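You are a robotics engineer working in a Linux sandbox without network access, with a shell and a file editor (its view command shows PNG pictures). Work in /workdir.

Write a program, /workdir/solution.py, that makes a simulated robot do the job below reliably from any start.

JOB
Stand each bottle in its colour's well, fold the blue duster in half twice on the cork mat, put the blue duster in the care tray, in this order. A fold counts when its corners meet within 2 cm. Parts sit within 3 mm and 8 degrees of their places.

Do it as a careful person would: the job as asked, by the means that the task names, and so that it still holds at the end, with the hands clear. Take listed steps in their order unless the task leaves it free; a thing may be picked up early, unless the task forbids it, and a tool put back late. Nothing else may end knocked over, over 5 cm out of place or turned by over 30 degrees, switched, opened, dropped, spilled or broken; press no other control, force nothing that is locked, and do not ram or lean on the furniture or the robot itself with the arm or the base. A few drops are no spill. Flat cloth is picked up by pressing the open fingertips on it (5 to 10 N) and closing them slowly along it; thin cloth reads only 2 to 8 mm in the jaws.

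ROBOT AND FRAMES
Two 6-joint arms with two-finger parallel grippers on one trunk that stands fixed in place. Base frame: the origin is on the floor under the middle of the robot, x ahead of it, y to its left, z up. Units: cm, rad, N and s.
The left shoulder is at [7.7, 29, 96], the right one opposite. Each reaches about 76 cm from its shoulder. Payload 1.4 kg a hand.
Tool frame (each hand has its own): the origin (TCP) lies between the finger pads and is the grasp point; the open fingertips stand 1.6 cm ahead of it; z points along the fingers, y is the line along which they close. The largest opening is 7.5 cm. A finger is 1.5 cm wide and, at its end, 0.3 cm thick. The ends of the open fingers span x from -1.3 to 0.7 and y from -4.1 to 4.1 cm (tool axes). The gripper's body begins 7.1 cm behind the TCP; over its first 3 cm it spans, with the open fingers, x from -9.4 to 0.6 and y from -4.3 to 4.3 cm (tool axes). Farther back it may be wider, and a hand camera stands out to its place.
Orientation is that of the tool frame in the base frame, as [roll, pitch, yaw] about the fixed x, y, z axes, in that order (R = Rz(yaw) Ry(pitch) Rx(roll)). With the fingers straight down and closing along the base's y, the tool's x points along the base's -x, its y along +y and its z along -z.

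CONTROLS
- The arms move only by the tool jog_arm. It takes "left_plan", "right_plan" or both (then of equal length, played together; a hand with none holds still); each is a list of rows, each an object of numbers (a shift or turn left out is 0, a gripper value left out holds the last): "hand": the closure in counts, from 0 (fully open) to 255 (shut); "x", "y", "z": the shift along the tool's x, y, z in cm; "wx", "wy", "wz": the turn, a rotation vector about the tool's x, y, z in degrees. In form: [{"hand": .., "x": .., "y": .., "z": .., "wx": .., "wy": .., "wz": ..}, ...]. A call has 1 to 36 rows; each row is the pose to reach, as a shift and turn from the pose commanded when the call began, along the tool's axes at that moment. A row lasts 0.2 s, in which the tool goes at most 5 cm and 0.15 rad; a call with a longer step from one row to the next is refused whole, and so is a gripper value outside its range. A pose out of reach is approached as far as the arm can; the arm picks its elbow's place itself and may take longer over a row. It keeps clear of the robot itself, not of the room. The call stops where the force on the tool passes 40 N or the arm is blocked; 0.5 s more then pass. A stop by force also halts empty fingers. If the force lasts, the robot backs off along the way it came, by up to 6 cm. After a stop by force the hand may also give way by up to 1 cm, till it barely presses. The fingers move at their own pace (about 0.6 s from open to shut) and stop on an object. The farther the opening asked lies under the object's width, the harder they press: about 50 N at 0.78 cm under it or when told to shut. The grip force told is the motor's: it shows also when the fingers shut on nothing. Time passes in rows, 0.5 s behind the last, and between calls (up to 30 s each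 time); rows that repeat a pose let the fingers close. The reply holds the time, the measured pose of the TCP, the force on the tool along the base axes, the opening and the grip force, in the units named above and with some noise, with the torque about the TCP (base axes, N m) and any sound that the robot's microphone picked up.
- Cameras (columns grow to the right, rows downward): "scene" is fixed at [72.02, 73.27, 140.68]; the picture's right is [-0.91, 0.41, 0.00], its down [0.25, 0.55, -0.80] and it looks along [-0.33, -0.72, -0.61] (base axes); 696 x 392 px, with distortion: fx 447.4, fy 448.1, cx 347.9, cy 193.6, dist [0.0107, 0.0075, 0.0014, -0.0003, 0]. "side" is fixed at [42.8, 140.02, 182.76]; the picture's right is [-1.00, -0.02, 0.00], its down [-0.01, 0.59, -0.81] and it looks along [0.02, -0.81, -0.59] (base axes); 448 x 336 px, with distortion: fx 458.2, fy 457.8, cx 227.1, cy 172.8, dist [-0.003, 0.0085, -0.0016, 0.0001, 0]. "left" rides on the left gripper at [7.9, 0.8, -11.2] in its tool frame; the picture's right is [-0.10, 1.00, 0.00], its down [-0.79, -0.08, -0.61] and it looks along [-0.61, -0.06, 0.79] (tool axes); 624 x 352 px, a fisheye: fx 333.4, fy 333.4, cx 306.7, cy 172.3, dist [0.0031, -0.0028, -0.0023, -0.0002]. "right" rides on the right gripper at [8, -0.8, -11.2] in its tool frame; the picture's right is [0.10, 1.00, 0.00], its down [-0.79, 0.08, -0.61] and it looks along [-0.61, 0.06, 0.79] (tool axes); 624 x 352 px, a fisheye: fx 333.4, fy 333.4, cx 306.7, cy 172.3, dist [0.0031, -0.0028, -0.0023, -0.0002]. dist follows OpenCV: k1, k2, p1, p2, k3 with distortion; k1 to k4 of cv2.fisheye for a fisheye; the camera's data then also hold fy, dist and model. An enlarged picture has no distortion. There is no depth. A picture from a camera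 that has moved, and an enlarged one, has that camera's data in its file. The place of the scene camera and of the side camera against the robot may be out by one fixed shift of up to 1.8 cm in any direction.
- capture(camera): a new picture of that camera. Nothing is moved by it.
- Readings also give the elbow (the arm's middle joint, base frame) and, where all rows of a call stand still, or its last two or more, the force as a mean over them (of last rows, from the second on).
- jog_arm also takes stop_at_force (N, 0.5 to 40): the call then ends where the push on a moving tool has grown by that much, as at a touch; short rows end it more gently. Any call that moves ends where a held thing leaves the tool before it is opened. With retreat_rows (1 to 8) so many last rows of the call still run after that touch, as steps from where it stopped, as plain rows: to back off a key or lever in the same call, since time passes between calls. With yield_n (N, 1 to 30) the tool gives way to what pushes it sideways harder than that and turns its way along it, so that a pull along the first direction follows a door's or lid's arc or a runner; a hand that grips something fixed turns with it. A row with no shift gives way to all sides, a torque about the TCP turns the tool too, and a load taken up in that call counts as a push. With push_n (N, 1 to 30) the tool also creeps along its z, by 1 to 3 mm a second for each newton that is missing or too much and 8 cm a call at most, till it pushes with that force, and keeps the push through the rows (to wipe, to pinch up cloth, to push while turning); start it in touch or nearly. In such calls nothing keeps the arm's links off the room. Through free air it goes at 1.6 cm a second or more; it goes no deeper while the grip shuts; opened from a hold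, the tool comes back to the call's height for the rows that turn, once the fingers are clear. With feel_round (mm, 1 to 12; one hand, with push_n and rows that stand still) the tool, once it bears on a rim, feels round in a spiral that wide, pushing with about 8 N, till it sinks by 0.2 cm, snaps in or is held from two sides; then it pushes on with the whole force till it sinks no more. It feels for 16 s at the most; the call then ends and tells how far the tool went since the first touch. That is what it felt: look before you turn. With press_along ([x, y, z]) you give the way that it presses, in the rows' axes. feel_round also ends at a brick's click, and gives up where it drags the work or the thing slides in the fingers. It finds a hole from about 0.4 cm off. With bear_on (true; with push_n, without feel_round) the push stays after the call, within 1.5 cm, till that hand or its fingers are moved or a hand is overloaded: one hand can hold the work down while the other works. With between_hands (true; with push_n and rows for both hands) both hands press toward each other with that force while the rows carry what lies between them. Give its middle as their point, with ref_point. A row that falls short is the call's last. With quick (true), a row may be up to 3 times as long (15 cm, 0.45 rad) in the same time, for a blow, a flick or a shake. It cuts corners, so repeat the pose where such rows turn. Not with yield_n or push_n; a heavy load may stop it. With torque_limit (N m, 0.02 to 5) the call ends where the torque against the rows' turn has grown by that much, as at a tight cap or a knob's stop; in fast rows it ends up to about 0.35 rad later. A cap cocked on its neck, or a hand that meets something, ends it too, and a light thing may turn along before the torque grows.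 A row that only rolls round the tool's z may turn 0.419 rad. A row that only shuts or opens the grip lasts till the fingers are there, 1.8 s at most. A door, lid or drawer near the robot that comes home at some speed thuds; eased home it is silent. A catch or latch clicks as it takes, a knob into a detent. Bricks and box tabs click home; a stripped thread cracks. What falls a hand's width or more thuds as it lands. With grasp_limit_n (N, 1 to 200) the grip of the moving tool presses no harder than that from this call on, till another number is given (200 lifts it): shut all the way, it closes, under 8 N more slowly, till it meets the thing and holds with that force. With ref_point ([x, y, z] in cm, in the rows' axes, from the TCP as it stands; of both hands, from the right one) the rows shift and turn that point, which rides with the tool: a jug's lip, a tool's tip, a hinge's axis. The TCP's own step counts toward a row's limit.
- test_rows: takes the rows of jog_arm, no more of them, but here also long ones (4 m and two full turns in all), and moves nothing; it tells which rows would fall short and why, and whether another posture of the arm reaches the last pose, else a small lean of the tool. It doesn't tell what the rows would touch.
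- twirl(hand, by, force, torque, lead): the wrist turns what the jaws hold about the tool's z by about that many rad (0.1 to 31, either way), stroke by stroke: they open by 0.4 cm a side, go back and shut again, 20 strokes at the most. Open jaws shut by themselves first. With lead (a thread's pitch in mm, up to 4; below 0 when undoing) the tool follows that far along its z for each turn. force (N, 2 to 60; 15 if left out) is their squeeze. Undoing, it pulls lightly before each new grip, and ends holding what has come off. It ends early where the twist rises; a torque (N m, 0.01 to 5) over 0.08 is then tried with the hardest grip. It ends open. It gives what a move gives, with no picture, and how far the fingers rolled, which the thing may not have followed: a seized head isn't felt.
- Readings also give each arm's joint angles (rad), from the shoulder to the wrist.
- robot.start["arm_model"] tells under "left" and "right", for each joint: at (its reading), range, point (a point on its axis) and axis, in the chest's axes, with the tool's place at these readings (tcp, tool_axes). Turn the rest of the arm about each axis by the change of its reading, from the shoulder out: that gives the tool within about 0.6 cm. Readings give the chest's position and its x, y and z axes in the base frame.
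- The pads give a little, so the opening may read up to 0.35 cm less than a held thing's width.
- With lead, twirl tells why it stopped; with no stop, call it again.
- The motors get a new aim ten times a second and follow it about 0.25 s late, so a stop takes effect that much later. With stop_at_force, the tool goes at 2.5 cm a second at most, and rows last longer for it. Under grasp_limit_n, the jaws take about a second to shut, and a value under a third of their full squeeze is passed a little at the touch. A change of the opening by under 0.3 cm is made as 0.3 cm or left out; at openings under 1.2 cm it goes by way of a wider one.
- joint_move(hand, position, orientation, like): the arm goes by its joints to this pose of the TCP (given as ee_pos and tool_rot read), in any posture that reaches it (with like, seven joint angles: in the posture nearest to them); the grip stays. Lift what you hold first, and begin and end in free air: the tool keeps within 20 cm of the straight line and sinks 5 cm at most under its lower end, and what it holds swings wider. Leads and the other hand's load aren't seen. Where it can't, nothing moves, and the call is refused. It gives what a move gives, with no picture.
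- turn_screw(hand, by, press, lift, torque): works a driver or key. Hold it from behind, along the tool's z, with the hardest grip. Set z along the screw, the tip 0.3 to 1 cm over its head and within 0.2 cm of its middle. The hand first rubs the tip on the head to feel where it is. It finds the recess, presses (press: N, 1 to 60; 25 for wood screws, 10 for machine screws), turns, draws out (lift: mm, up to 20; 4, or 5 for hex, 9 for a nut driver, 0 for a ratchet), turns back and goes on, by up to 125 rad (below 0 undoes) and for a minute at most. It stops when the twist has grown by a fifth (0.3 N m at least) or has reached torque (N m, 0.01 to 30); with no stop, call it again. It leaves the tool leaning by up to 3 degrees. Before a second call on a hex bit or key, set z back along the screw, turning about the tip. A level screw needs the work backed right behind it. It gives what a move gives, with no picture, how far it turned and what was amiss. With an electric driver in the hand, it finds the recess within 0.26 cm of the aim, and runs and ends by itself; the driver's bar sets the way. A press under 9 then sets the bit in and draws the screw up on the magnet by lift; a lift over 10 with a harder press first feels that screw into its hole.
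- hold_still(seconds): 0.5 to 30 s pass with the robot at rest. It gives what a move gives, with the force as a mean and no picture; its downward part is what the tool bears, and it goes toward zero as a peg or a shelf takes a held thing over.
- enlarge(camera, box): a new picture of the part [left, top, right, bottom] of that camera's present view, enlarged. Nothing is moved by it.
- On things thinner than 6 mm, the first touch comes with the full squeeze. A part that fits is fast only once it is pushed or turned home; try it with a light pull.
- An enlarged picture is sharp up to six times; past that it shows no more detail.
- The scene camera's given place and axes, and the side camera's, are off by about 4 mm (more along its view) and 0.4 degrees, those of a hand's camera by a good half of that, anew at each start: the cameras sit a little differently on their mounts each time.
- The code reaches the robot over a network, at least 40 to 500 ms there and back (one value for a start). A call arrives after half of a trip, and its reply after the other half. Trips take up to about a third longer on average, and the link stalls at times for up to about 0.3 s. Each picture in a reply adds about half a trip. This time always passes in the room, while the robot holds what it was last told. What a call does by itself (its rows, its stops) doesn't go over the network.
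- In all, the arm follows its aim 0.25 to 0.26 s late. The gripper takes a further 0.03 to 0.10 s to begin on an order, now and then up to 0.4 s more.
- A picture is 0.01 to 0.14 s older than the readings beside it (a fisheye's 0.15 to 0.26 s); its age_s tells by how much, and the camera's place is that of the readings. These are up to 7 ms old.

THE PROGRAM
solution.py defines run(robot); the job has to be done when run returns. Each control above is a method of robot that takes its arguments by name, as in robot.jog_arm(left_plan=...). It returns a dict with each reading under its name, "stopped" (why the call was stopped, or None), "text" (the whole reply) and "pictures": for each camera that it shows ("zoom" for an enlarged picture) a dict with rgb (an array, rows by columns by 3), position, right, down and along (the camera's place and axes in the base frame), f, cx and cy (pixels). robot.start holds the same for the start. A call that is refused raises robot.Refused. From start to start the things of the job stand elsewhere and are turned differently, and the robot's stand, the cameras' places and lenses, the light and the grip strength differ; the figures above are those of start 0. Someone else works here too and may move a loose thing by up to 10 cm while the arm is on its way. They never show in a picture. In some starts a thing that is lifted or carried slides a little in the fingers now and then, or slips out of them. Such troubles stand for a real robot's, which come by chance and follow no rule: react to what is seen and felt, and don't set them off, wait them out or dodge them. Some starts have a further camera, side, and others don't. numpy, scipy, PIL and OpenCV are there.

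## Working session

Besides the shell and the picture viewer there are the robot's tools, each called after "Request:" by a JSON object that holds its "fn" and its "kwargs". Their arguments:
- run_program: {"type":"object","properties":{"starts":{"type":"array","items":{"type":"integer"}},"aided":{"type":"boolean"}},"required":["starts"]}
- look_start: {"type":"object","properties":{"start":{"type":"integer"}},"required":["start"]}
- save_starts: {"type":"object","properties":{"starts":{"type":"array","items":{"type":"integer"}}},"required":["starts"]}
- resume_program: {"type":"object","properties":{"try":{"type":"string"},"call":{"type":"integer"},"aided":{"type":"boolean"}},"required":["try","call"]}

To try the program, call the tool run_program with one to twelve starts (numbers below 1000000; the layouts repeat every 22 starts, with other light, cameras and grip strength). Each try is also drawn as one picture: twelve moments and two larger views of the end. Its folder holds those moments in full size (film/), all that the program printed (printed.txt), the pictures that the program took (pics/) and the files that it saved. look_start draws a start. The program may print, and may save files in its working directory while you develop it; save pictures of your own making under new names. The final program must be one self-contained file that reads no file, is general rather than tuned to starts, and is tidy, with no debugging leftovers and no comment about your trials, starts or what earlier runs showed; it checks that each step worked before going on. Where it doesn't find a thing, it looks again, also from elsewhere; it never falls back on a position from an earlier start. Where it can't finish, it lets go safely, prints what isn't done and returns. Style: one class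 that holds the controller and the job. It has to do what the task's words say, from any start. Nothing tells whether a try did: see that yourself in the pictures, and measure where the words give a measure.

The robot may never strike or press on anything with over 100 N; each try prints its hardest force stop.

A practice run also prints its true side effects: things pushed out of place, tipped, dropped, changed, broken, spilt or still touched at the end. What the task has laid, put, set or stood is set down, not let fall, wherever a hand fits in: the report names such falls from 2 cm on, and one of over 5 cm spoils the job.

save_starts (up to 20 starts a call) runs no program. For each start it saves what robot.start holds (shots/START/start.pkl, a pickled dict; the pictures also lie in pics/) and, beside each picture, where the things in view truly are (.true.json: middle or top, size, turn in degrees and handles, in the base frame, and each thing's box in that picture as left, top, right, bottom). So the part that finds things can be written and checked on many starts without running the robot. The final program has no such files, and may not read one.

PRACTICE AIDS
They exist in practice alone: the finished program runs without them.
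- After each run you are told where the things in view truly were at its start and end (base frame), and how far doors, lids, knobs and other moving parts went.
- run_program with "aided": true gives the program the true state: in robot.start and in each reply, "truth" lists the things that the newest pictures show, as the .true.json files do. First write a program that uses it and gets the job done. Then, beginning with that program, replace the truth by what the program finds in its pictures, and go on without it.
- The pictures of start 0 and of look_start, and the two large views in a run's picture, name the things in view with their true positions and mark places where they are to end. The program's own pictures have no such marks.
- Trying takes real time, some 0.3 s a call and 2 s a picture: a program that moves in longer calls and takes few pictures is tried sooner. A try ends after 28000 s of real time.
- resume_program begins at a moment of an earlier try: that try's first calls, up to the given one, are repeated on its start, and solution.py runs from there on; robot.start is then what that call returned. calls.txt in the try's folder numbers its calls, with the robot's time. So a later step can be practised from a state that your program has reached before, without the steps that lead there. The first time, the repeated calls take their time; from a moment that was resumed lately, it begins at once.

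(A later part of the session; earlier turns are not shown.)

```bash
cd /workdir; ls; ls dev src; wc -l src/*.py; cat src/00_head.py src/10_geom.py
```

```text
dev
pics
queue.txt
runs
shots
solution.py
src
start0
dev:
__pycache__
armchk.py
armfit.npy
armfit.pkl
armfit.py
armfit2.py
armfit3.py
build.sh
callpics.py
chk.py
cp.py
ctl.py
dg.py
drift.py
edges.py
exp.py
fc.py
geo2.py
harness.py
job.py
kin.py
maps.py
mock.py
multi.py
ps.py
shorts.py
sum.py
t.py
tools.py
top.py
why.py

src:
00_head.py
10_geom.py
20_outline.py
30_ctl.py
40_bottles.py
50_duster.py
60_fold.py
   82 src/00_head.py
  362 src/10_geom.py
  145 src/20_outline.py
  369 src/30_ctl.py
  226 src/40_bottles.py
  178 src/50_duster.py
  178 src/60_fold.py
 1540 total
"""Stand three bottles in their wells, fold the duster twice on the cork mat, put it in the tray.

Lengths are in cm and angles in rad unless a name says otherwise. All places are in a world
frame that is tied to the cork mat: its edges locate the fixed cameras and calibrate both arms.
"""
import itertools
import time
from types import SimpleNamespace

import cv2
import numpy as np
from scipy import ndimage
from scipy.optimize import least_squares
from scipy.spatial.transform import Rotation

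HANDS = ("left", "right")
UP = np.array([0.0, 0.0, 1.0])
AHEAD = np.array([1.0, 0.0])
DOWN = np.diag([-1.0, 1.0, -1.0])
SQUARE = np.array([[-0.5, -0.5], [0.5, -0.5], [0.5, 0.5], [-0.5, 0.5]])

# The gripper.
FULL_OPENING = 7.5
FINGERTIP = np.array([0.2, 0.0, 1.6])
STEADYING_TIME = 0.35  # s: a hand camera's picture is older than the readings
# Balls (x, y, z, radius in tool axes) that hold the hand behind its fingers, camera included.
HAND_BALLS = np.array([
    [-2, -2.2, -8.6, 2.7], [-2, 2.2, -8.6, 2.7], [-7, -2.2, -8.6, 2.7], [-7, 2.2, -8.6, 2.7],
    [-4.4, 0, -12.5, 3.8], [-4.4, 0, -17, 4.2], [-9, 0, -17, 3.8],
    [1.5, 0, -12, 1.1], [3.5, 0, -12, 1.1], [5.5, 0, -12, 1.1], [8.2, 0, -11.7, 2.0]])
# The same for one finger, with y counted from its pad.
FINGER_BALLS = np.array([[0, 0.2, 0.9, 0.7], [-0.8, 0.4, -1, 1.1], [-1.8, 0.7, -3.2, 1.6],
                         [-2.5, 1.0, -5.6, 2.1], [-6, 1.0, -5.8, 2.0]])

# Balls at the corners by which the arms meet each other: in the axes of the tool, of the wrist's
# last and first link, and of the forearm.
TOOL_CORNERS = np.array([[-0.8, 3.6, 0.5, 0.5], [0, 5.3, -2.5, 0.5], [-1.4, 6.4, -8.8, 0.1],
                         [-5.1, 7.0, -6.2, 0.4], [-9.6, 5.8, -6.3, 0.5], [-9.2, 1.9, -9.9, 0.3],
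                         [0, 1.4, -9.4, 0.4]])
ARM_CORNERS = (
    np.r_[TOOL_CORNERS, TOOL_CORNERS * [1, -1, 1, 1],
          [[-4.4, 0, -11.4, 1.7], [-4.7, 0, -15.9, 3], [1.4, 0, -12.3, 0.6], [5, 0, -12.8, 0.4],
           [9, 0, -12.2, 0.9]]],
    np.array([[-1.2, 0, -1.4, 2.9]]),
    np.array([[-7.1, 0, 0.5, 3.1], [-6.8, 0, -2.3, 3], [1.2, 0, -1.4, 2.5]]),
    np.array([[0.2, 0, 0.6, 4.8], [-0.4, 0, -3.5, 3.8], [-0.4, 0, -8.7, 2.5], [-0.9, 0, -13.8, 2.7],
              [0, 0, -19.7, 4]]))

# How far out from a shoulder and how far up a hand camera meets the shelf and the arm's column.
SHELF_CORNER, COLUMN_CORNER = (12.0, -7.0), (8.0, 9.0)

HANDS_APART = 2.5
SPARE_MARGINS = np.array([0.1] * 6 + [0.15, 0.2, 0.2])
WRIST_GIVE = 0.001  # rad for each N cm on the wrist's pitch joint

# Sizes of the things of the job.
MAT_SIDE, MAT_THICKNESS = 42.0, 0.3
COLOURS = ("red", "yellow", "green")
BOTTLE_RADIUS, BOTTLE_HEIGHT, LABEL_SPAN = 1.78, 10.8, (2.5, 7.5)
CAP_RADIUS, CAP_SPAN = 1.04, (8.95, 10.75)
RING_RADII = 2.07, 2.8
TRAY_SIZE, TRAY_HEIGHT, TRAY_FLOOR = np.array([29.6, 23.6]), 3.0, 0.6
WELLS_FROM_TRAY_MIDDLE, WELLS_FROM_TRAY_BED = 11.6, 14.6

# How a bottle is handled: height of the grip on it, opening of the fingers, their force in N,
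# the hand's distance for a last look, and the lift that clears the tray's rim.
BOTTLE_GRASP_HEIGHT, BOTTLE_OPENING, BOTTLE_GRIP, STAND_OFF, CARRY_HEIGHT = 5.8, 6.0, 40, 8.5, 4.5

# The duster's side, the cells of its map, and the push in N for a pinch.
DUSTER_SIDE, HALF_SIDE, MAP_STEP = 29.7, 14.4, 0.2
DRAWN_OUT, CORNERS_APART = 26.2, 26.0

# Spread of an arm's errors: joint offsets, sag of three joints, base shift, base turn,
# shift and turn of the hand camera on its mount.
ARM_SPREAD = np.r_[[0.035] * 6, [0.01] * 3, [2.0] * 3, [0.015] * 3, [0.2] * 3, [0.005] * 3]
CAMERA_SPREAD = np.r_[[1.0] * 3, [0.007] * 3]


class Unfinished(Exception):
    """A step of the job could not be done."""


# ---------------------------------------------------------------- geometry

def norm(v):
    return np.linalg.norm(v, axis=-1)


def unit(v):
    v = np.asarray(v, float)
    return v / (norm(v)[..., None] + 1e-12)


def turn(vector):
    """Rotation matrix of a rotation vector."""
    return cv2.Rodrigues(np.asarray(vector, float))[0]


def turn_vector(matrix):
    return Rotation.from_matrix(matrix).as_rotvec()


def wrap(angle, period=2 * np.pi):
    return (angle + period / 2) % period - period / 2


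def bearing(v):
    return np.arctan2(v[1], v[0])


def direction(angle):
    return np.array([np.cos(angle), np.sin(angle)])


def across(v):
    """A plane vector turned a quarter to the left."""
    return np.stack([-v[..., 1], v[..., 0]], -1)


def at_height(xy, z):
    xy = np.asarray(xy, float)[..., :2]
    return np.concatenate([xy, np.broadcast_to(z, xy.shape[:-1])[..., None]], -1)


def rectangle(centre, yaw, size):
    """Corners of a rectangle in the plane, counter-clockwise."""
    return centre[:2] + (SQUARE * size) @ turn(UP * yaw)[:2, :2].T


def tool_axes(heading, tilt, roll=0.0):
    """Fingers leaning by `tilt` from straight down toward `heading`, rolled about themselves."""
    return turn(UP * heading) @ turn([0, -tilt, 0]) @ DOWN @ turn(UP * roll)


def stance_axes(stance):
    """Tool axes of a stance: the lean of the fingers along x and y, and the way the hand faces."""
    return turn([stance[1], -stance[0], 0]) @ turn(UP * stance[2]) @ DOWN


def stance_of(axes):
    lean = unit(axes[:2, 2]) * np.arccos(np.clip(-axes[2, 2], -1, 1))
    return np.r_[lean, bearing(turn([-lean[1], lean[0], 0]) @ -axes[:, 0])]


def upright(facing, lean=0.0):
    """The stance with both fingertips level that faces this way and leans that way too."""
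    return np.r_[lean * direction(facing), facing]


def gaps_between(first, second):
    """For each ball of one body, its least gap to the balls of another."""
    return (norm(first[0][:, None] - second[0]) - second[1]).min(1) - first[1]


def make_row(shift=(0, 0, 0), spin=(0, 0, 0), opening=None):
    row = dict(zip(("x", "y", "z", "wx", "wy", "wz"), np.r_[shift, np.degrees(spin)].tolist()))
    if opening is not None:
        row["hand"] = int(round(255 * (1 - opening / FULL_OPENING)))
    return row


# ---------------------------------------------------------------- kinematics

def arm_geometry(model, chest):
    """Link lengths and joint conventions of an arm, from the robot's own model."""
    used = [0, 1, 3, 4, 5, 6]
    point, axis = np.array(model["point"])[used] + chest, unit(np.array(model["axis"])[used])
    tcp, axes = np.array(model["tcp"]) + chest, np.array(model["tool_axes"]).T
    wrist = point[4] + axis[4] * ((point[5] - point[4]) @ axis[4])
    arm = SimpleNamespace(
        point=point, axis=axis, tcp=tcp, axes=Rotation.from_matrix(axes).as_matrix(),
        at=np.array(model["at"])[used], range=np.array(model["range"])[used],
        base=at_height(point[0], point[1, 2]), shoulder=norm(point[1, :2] - point[0, :2]),
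        links=norm(np.diff([*point[1:4], wrist], axis=0)), hand=axes.T @ (tcp - wrist))
    arm.sign = np.sign([axis[0, 2], 1, 1, 1, axis[4] @ np.cross(axes[:, 2], axis[1]),
                        axis[5] @ axes[:, 2]])
    arm.zero = arm.at - arm.sign * link_angles(arm, tcp, axes)[0]
    return arm


def link_angles(arm, position, axes):
    """Closed-form angles of the six links for a tool pose, and the reach that is left."""
    upper, fore, last = arm.links
    wrist = position - axes @ arm.hand - arm.base
    heading = bearing(wrist)
    cos, sin = np.cos(heading), np.sin(heading)
    x, z = (np.array([[cos, sin, 0], [-sin, cos, 0], [0, 0, 1]]) @ axes).T[::2]
    pitch = np.arctan2(z[0], z[2]) % (2 * np.pi)
    out = np.hypot(*wrist[:2]) - arm.shoulder - last * np.sin(pitch)
    rise = wrist[2] - last * np.cos(pitch)
    span = np.hypot(out, rise)
    elbow = np.arccos(np.clip((span ** 2 - upper ** 2 - fore ** 2) / (2 * upper * fore), -1, 1))
    shoulder = np.arctan2(out, rise) - np.arctan2(fore * np.sin(elbow),
                                                  upper + fore * np.cos(elbow))
    roll = np.arctan2(-x[1], (x[0] * z[2] - x[2] * z[0]))
    angles = [heading, shoulder, elbow, pitch - shoulder - elbow,
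              np.arcsin(np.clip(z[1], -1, 1)), -roll]
    return np.array(angles), upper + fore - span


def inverse(arm, position, axes):
    """Joint readings for a tool pose, and how far they stay from each limit (below 0: beyond)."""
    angles, reach = link_angles(arm, position, axes)
    joints = arm.zero + arm.sign * angles
    return joints, np.append(np.minimum(joints - arm.range[:, 0], arm.range[:, 1] - joints), reach / 8)


def forward(arm, joints):
    """Tool position and axes for joint readings, and a point on each joint's axis."""
    axes, shift, points = np.eye(3), np.zeros(3), []
    for point, axis, angle in zip(arm.point, arm.axis, joints - arm.at):
        points.append(axes @ point + shift)
        axes = axes @ turn(axis * angle)
        shift = points[-1] - axes @ point
    return axes @ arm.tcp + shift, axes @ arm.axes, np.array(points)


def arm_corners(arm, position, axes):
    """Centres and radii of the balls by which an arm meets the other one."""
    angles, wrist = link_angles(arm, position, axes)[0], position - axes @ arm.hand
    forearm = turn(UP * angles[0]) @ turn([0, angles[1] + angles[2], 0])
    pitched = forearm @ turn([0, angles[3], 0])
    frames = ((position, axes), (wrist, pitched @ turn([-angles[4], 0, 0])), (wrist, pitched),
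              (wrist - arm.links[2] * pitched[:, 2], forearm))
    return (np.concatenate([origin + balls[:, :3] @ turned.T
                            for (origin, turned), balls in zip(frames, ARM_CORNERS)]),
            np.concatenate(ARM_CORNERS)[:, 3])


def true_pose(arm, error, position, axes):
    """Where the tool really is when it reads this pose."""
    joints = inverse(arm, position, axes)[0]
    read_position, read_axes, points = forward(arm, joints)
    lever = (points[4, :2] - points[1:4, :2]) @ unit(points[4, :2] - arm.base[:2])
    sag = np.r_[0, error[6:9] * lever / [40, 25, 7], 0, 0]
    bent_position, bent_axes, _ = forward(arm, joints + error[:6] + sag)
    lean = turn(error[12:15])
    position = bent_position + position - read_position
    return (arm.base + error[9:12] + lean @ (position - arm.base),
            lean @ bent_axes @ read_axes.T @ axes)


def read_pose(arm, error, position, axes):
    """The pose that the tool reads when it really is at this one."""
    guess = position, axes
    for _ in range(3):
        real = true_pose(arm, error, *guess)
        guess = guess[0] + position - real[0], axes @ real[1].T @ guess[1]
    return guess


# ---------------------------------------------------------------- pictures

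def project(view, points):
    """Pixels of world points; those behind the camera come out far off the picture."""
    local = (np.asarray(points, float) - view.position) @ view.axes
    k = view.dist
    if view.fisheye:
        radius = norm(local[..., :2]) + 1e-9
        angle = np.arctan2(radius, local[..., 2])
        flat = local[..., :2] * (angle * np.polyval([*k[3::-1], 1], angle ** 2) / radius)[..., None]
    else:
        x, y = np.moveaxis(local[..., :2] / np.maximum(local[..., 2:], 1e-3), -1, 0).clip(-3, 3)
        square = x * x + y * y
        gain = np.polyval([k[4], k[1], k[0], 1], square)
        flat = np.stack([x * gain + 2 * k[2] * x * y + k[3] * (square + 2 * x * x),
                         y * gain + 2 * k[3] * x * y + k[2] * (square + 2 * y * y)], -1)
    return np.where(local[..., 2:] > 0.1, flat * view.focal + view.centre, -1e4)


def sight_lines(view, pixels):
    """Unit rays through pixels, in the camera's own axes."""
    flat = ((np.asarray(pixels, float) - view.centre) / view.focal).reshape(-1, 1, 2)
    undistort = cv2.fisheye.undistortPoints if view.fisheye else cv2.undistortPoints
    return unit(at_height(undistort(flat, np.eye(3), view.dist)[:, 0], 1.0))


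def back_project(view, pixels, z):
    """World points at height z that are seen at these pixels."""
    rays = sight_lines(view, pixels) @ view.axes.T
    return view.position + rays * ((z - view.position[2]) / rays[:, 2])[:, None]


def sample(image, pixels):
    """Values of a float picture at a grid of pixels; NaN outside it."""
    return cv2.remap(image, pixels.astype(np.float32), None, cv2.INTER_LINEAR,
                     borderMode=cv2.BORDER_CONSTANT, borderValue=(np.nan,) * 3)


def plane_grid(centre, half, step):
    """World x, y of the cells of a square map; the column is x and the row is y."""
    ticks = np.arange(-half, half + step / 2, step)
    return np.stack(np.meshgrid(ticks, ticks), -1) + centre[:2]


def warmth(rgb):
    """High for cork, about zero for the bench, and well below zero for the duster."""
    return (rgb[..., 0] - rgb[..., 2]) / (rgb.sum(-1) + 12)


def shows_colour(rgb, colour):
    """Which values of a white-balanced picture have this colour."""
    rgb = np.nan_to_num(rgb)
    top = rgb.max(-1) + 4
    redder, greener = (rgb[..., 0] - rgb[..., 1]) / top, (rgb[..., 1] - rgb[..., 2]) / top
    if colour == "red":
        return (redder - greener > 0.33) & (top > 35)
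    if colour == "yellow":
        return (greener > 0.35) & (redder > 0.05) & (redder < greener - 0.1) & (top > 60)
    return (redder < -0.15) & (greener > 0.15) & (top > 30)


def bottle_rim(view, foot, axis):
    """Points on the outline of a bottle's foot, label and cap in a picture, and points inside."""
    offset = view.position - foot
    toward = unit(offset - axis * (offset @ axis))
    side = np.cross(axis, toward)
    rim, inside = [], []
    for radius, (low, high) in ((BOTTLE_RADIUS - 0.02, (0.1, LABEL_SPAN[0])),
                                (BOTTLE_RADIUS, LABEL_SPAN), (CAP_RADIUS, CAP_SPAN)):
        def surface(angle, z):
            return foot + z * axis + radius * (np.cos(angle) * toward + np.sin(angle) * side)

        top_shows = radius == CAP_RADIUS and offset @ axis > high
        for angle in np.linspace(-0.9, 0.9, 7):
            for point, inward in ((surface(angle, low), axis),
                                  (surface(angle + np.pi * top_shows, high), -axis)):
                rim.append(point)
                inside.append(point + 0.1 * inward)
        grazing = np.arccos(min(radius / (offset @ toward), 1))
        for sign, z in itertools.product((-1, 1), np.arange(low + 0.3, high, 0.4)):
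            rim.append(surface(sign * grazing, z))
            inside.append(rim[-1] - 0.1 * sign * side)
    return np.array(rim), np.array(inside)


def ring_rim(view, centre, axis):
    """Points on both rims of a well's ring, and points inside its colour."""
    spokes = at_height(direction(np.arange(0, 2 * np.pi, 0.13)).T, 0)
    inner, outer = RING_RADII
    return (centre + np.r_[inner * spokes, outer * spokes],
            centre + np.r_[(inner + 0.1) * spokes, (outer - 0.1) * spokes])


def blank_out(view, points):
    """Mark the part of a picture that lies between these points as unknown."""
    pixels = project(view, points.reshape(-1, 3))
    pixels = pixels[pixels[:, 0] > -1e3]
    if len(pixels) > 2:
        cv2.fillConvexPoly(view.rgb, cv2.convexHull(pixels.round().astype(np.int32)), (np.nan,) * 3)


def fit_rims(colour, views, rims, origin, axis, spread):
    """Fit a bottle or a ring to pictures; `spread` is the doubt in x, y, z and its lean.

    Returns its origin, its axis and the share of its rims that fits."""
    def placed(x):
        spin, pivot = turn(np.r_[x[3:] * spread[3], 0]), BOTTLE_GRASP_HEIGHT * axis
        return origin + x[:3] * spread[:3] + pivot - spin @ pivot, spin

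    def misfit(x):
        base, spin = placed(x)
        return np.concatenate([x] + [
            np.arcsinh(((project(view, base + rim @ spin.T) - pixels) * inward).sum(1) / 0.7)
            for view, rim, pixels, inward in seen])

    x = np.zeros(5)
    for reach, sought in ((0.9, colour), (0.5, colour), (0.4, None), (0.25, None), (0.15, None)):
        base, spin = placed(x)
        seen, count = [], 0
        for view in views:
            rim, inside = rims(view, base, spin @ axis)
            pixels_per_cm = view.focal[0] / norm(view.position - rim.mean(0))
            found, pixels, inward = rim_edges(view, sought, rim, inside,
                                              max(2.0, reach * pixels_per_cm))
            seen.append((view, (rim[found] - base) @ spin, pixels[found], inward[found]))
            count += len(rim)
        fit = least_squares(misfit, x, max_nfev=15)
        x = fit.x
    base, spin = placed(x)
    return base, spin @ axis, (abs(fit.fun[5:]) < 1.5).sum() / count


def rim_edges(view, colour, rim, inside, reach):
    """Edges near rim points, of a colour or else of any kind: which were found, the pixels and
    the ways along which they were sought."""
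    pixels = project(view, rim)
    inward = unit(project(view, inside) - pixels)
    steps = np.arange(-reach - 2, reach + 2.1, 0.5)
    strips = sum(sample(view.rgb, (pixels + k * across(inward))[:, None]
                        + steps[:, None] * inward[:, None]) for k in (-1, 0, 1)) / 3
    contrast = np.nan_to_num(norm(strips[:, 6:-2] ** 0.5 - strips[:, 2:-6] ** 0.5))
    if colour:
        has = shows_colour(strips, colour)
        contrast *= has[:, 8:] & ~has[:, :-8]
    best = (contrast * np.exp(-(steps[4:-4] / reach) ** 2 / 2)).argmax(1)
    peak = contrast[np.arange(len(rim)), best]
    weight = np.maximum(contrast - 0.7 * peak[:, None], 0)
    weight *= abs(steps[4:-4] - steps[4:-4][best, None]) < 2.1
    shift = weight @ steps[4:-4] / (weight.sum(1) + 1e-9)
    return peak > 1.0, pixels + shift[:, None] * inward, inward


def mat_edge_rays(view, corners, reach):
    """Rays to the mat's rim, sought within `reach` pixels of where it is expected.

    Returns the rays in the camera's axes and, for each, the two ends of its edge."""
    image = cv2.GaussianBlur(view.rgb, (0, 0), 0.8)
    steps = np.arange(-reach - 5, reach + 5.1, 0.5)
    found, ends = [], []
    for side in range(4):
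        first, second = corners[side], corners[(side + 1) % 4]
        inward = at_height(across(unit(second - first)), 0)
        points = first + np.linspace(0.03, 0.97, 36)[:, None] * (second - first)
        pixels = project(view, points)
        normal = across(unit(project(view, points + 0.1 * unit(second - first)) - pixels))
        normal *= np.sign(((project(view, points + 0.1 * inward) - pixels) * normal).sum(1))[:, None]
        strips = np.nan_to_num(sample(image, pixels[:, None] + steps[:, None] * normal[:, None]))
        warm, light = warmth(strips), strips.sum(-1)
        outer, inner = np.s_[:, :-14], np.s_[:, 14:]
        ratio = light[outer] / (light[inner] + 1)
        plausible = ((light[inner] > 100) & (ratio > 0.6) & (ratio < 1.7)
                     & (abs(warm[outer]) < 0.13) & (warm[inner] > 0.1) & (warm[inner] < 0.4))
        rise = (warm[inner] - warm[outer]) * plausible
        for row, best in enumerate(rise.argmax(1)):
            if rise[row, best] > 0.11 and 3 <= best < rise.shape[1] - 3:
                window = np.s_[best - 3:best + 18]
                slope = np.diff(warm[row, window])
                slope = np.maximum(slope - 0.2 * slope.max(), 0)
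                shift = slope @ (steps[window][1:] - 0.25) / slope.sum()
                found.append(pixels[row] + shift * normal[row])
                flank_shows = (view.position - first) @ inward < 0
                ends.append(np.array([first, second]) - UP * MAT_THICKNESS * flank_shows / 2)
    if len(found) < 12:
        return None
    return sight_lines(view, found), np.array(ends)


def edge_misfit(position, axes, rays, ends):
    """How far rays pass from their edges, in thousandths of a rad."""
    planes = unit(np.cross(ends[:, 0] - position, ends[:, 1] - position))
    return 1000 * ((rays @ axes.T) * planes).sum(1)
```

```bash
cd /workdir; cat src/20_outline.py
```

```text
# ---------------------------------------------------------------- the duster's outline

def make_map(grid, mask, unseen, views):
    """The duster seen from above: its area, outline and the corners of that outline."""
    depth = MAP_STEP * ndimage.gaussian_filter(
        ndimage.distance_transform_edt(mask) - ndimage.distance_transform_edt(~mask), 1)

    def depth_at(points):
        cells = np.moveaxis((points - grid[0, 0])[..., ::-1] / MAP_STEP, -1, 0)
        return ndimage.map_coordinates(depth, cells.reshape(2, -1), order=1,
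                                       mode="nearest").reshape(cells.shape[1:])

    contour = max(cv2.findContours(mask.astype(np.uint8), cv2.RETR_EXTERNAL,
                                   cv2.CHAIN_APPROX_NONE)[0], key=len)
    outline = grid[0, 0] + MAP_STEP * contour[::-1, 0]
    ahead, behind = (np.roll(outline, steps, 0) - outline for steps in (-11, 11))
    angles = np.arctan2((across(ahead) * behind).sum(1), (ahead * behind).sum(1)) % (2 * np.pi)
    angles = ndimage.gaussian_filter1d(angles, 1.5, mode="wrap")
    sharpest = angles == ndimage.minimum_filter1d(angles, 21, mode="wrap")
    return SimpleNamespace(
        grid=grid, mask=mask, views=views, depth_at=depth_at, outline=outline, angles=angles,
        tips=np.flatnonzero(sharpest & (angles < 2.6)), middle=grid[mask].mean(0),
        area=mask.sum() * MAP_STEP ** 2, hidden=(unseen & (abs(depth + 0.7) < 0.25)).sum() * MAP_STEP ** 2 / 0.5)


def make_spot(place, inward, width=3.6, slide=0.8):
    """Where to pinch: between the fingertips, which close along `inward` from this opening."""
    return SimpleNamespace(place=place, inward=inward, width=width, slide=slide, force=7, corner=False, facing=None)


def scoop(rim, inward, bite, width):
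    """A pinch at the rim: one finger holds the cloth down, the other comes from the bare mat."""
    return make_spot(rim + (bite - width / 2) * inward, inward, width, 1.0)


def spot_at_tip(duster, tip, width=3.6):
    """A pinch along the middle of a tip of the outline."""
    point = duster.outline[tip]
    near = duster.grid[duster.mask & (norm(duster.grid - point) < 5)]
    inward = unit(near.mean(0) - point)
    return make_spot(point + (0.6 + width / 2) * inward, inward, width)


def spot_on_edge(duster, end, other_end, width=3.6):
    """A pinch along an edge of the outline, as near to its end as the fingers find cloth."""
    along = unit(other_end - end)
    steps = np.arange(-1, 8, 0.1)[:, None]
    lines = [end + side * 1.2 * across(along) + steps * along for side in (1, -1)]
    line = max(lines, key=lambda points: duster.depth_at(points).mean())
    first = np.argmax(duster.depth_at(line) > 0.4)
    return make_spot(line[first] + along * width / 2, along, width)


def is_edge(duster, first, second):
    """Whether the outline runs straight from one of its points to another."""
    count = len(duster.outline)
    if (second - first) % count > count / 2:
        first, second = second, first
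    points = np.roll(duster.outline, -first, 0)[:(second - first) % count + 1]
    inward = (points - points[0]) @ across(unit(points[-1] - points[0]))
    return inward.min() > -1.6 and inward.max() < 2.2 and norm(points[-1] - points[0]) < DUSTER_SIDE + 1.5


def corner_odds(duster, known):
    """For each tip of the outline, the odds that it is one of the duster's own corners.

    Once it has been drawn out, what trailed is a corner; so is what lies where one was let go."""
    points = duster.outline[duster.tips]
    odds = 0.4 * np.clip(2.5 - duster.angles[duster.tips], 0.1, 1)
    if known is not None:
        odds += 0.55 * np.clip(1.2 - (points[:, 0] - duster.outline[:, 0].min()) / 9, 0, 1)
    for place in known or ():
        nearest = norm(points - place).argmin()
        odds[nearest] += 0.45 * (norm(points[nearest] - place) < 5)
    return odds.clip(0, 0.95)


def pairs_to_spread(duster, odds):
    """Pairs of pinches, those first that most likely take two corners of one edge."""
    pairs = []
    for pair in itertools.combinations(range(len(odds)), 2):
        tips, chances = duster.tips[list(pair)], odds[list(pair)]
        ends = duster.outline[tips]
        span = norm(ends[1] - ends[0])
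        if span > 14:
            edge = is_edge(duster, *tips)
            merit = (chances.sum() + 0.5 * chances.max() + min(span, 26) / 60
                     + 0.5 * edge * chances.max() * min(span / 26, 1) - 0.5 * (span > DUSTER_SIDE + 1.5))
            pairs.append((merit, tips, chances, edge))
    for _, tips, chances, edge in sorted(pairs, key=lambda pair: -pair[0]):
        ends = duster.outline[tips]
        spots = ([spot_on_edge(duster, *ends), spot_on_edge(duster, *ends[::-1])] if edge
                 else [spot_at_tip(duster, tip) for tip in tips])
        for spot, chance in zip(spots, chances):
            spot.corner = chance > 0.6
        yield spots


def fit_corner(votes, grid, guess, inward, radius=4.5, reach=2.0):
    """Fit a square corner to a map of votes, near a guess of its place and its bisector.

    Returns its place, its bisector and the share of the cells round it that disagree."""
    cells = plane_grid(np.zeros(2), radius, MAP_STEP)
    disc = (norm(cells) <= radius).astype(np.float32)
    seen = cv2.filter2D(abs(votes), -1, disc, borderType=cv2.BORDER_CONSTANT)
    near = (norm(grid - guess) < reach) & (seen > 0.3 * disc.sum())
    best = SimpleNamespace(place=guess, inward=inward, wrong=1.0)
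    for angle in bearing(inward) + np.radians(np.arange(-21, 22, 3)) if near.any() else ():
        depth = np.minimum(cells @ direction(angle + np.pi / 4), cells @ direction(angle - np.pi / 4))
        wedge = disc * np.clip(depth / 0.15, -1, 1).astype(np.float32)
        wrong = (1 - cv2.filter2D(votes, -1, wedge, borderType=cv2.BORDER_CONSTANT)[near] / seen[near]) / 2
        if wrong.min() < best.wrong:
            best = SimpleNamespace(place=grid[near][wrong.argmin()], inward=direction(angle),
                                   wrong=wrong.min())
    return best


def corner_of(duster, guess, inward, radius=4.5):
    """The square corner of the duster's outline that is near a guess, as fit_corner gives it."""
    grid = plane_grid(guess, 7, MAP_STEP)
    return fit_corner(np.sign(duster.depth_at(grid)).astype(np.float32), grid, guess, inward, radius)


def clean_edge(duster):
    """The left and right corner of a whole, flat edge that faces the robot, or None."""
    corners = [corner_of(duster, duster.outline[tip], spot_at_tip(duster, tip).inward)
               for tip in duster.tips]
    for left, right in itertools.permutations(corners, 2):
        edge, wrong = left.place - right.place, max(left.wrong, right.wrong)
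        ahead = -across(unit(edge))
        askew = max(abs(wrap(bearing(corner.inward) - bearing(ahead) + side * np.pi / 4))
                    for corner, side in ((left, 1), (right, -1)))
        if (ahead[0] > 0.7 and askew < 0.26 and wrong < 0.035
                and DUSTER_SIDE - 3.4 + 60 * wrong < norm(edge) < DUSTER_SIDE + 1):
            return {"left": left, "right": right}
    return None


def box_of(duster):
    """The rectangle round the duster: its near right corner, its sides' ways and their lengths."""
    angle = wrap(np.radians(cv2.minAreaRect(duster.outline.astype(np.float32))[2]), np.pi / 2)
    ways = np.array([direction(angle), across(direction(angle))])
    low, high = np.percentile(duster.outline @ ways.T, [8, 92], axis=0)
    return SimpleNamespace(corner=low @ ways, ahead=ways[0], left=ways[1], size=high - low,
                           filled=duster.area / np.prod(high - low))
```

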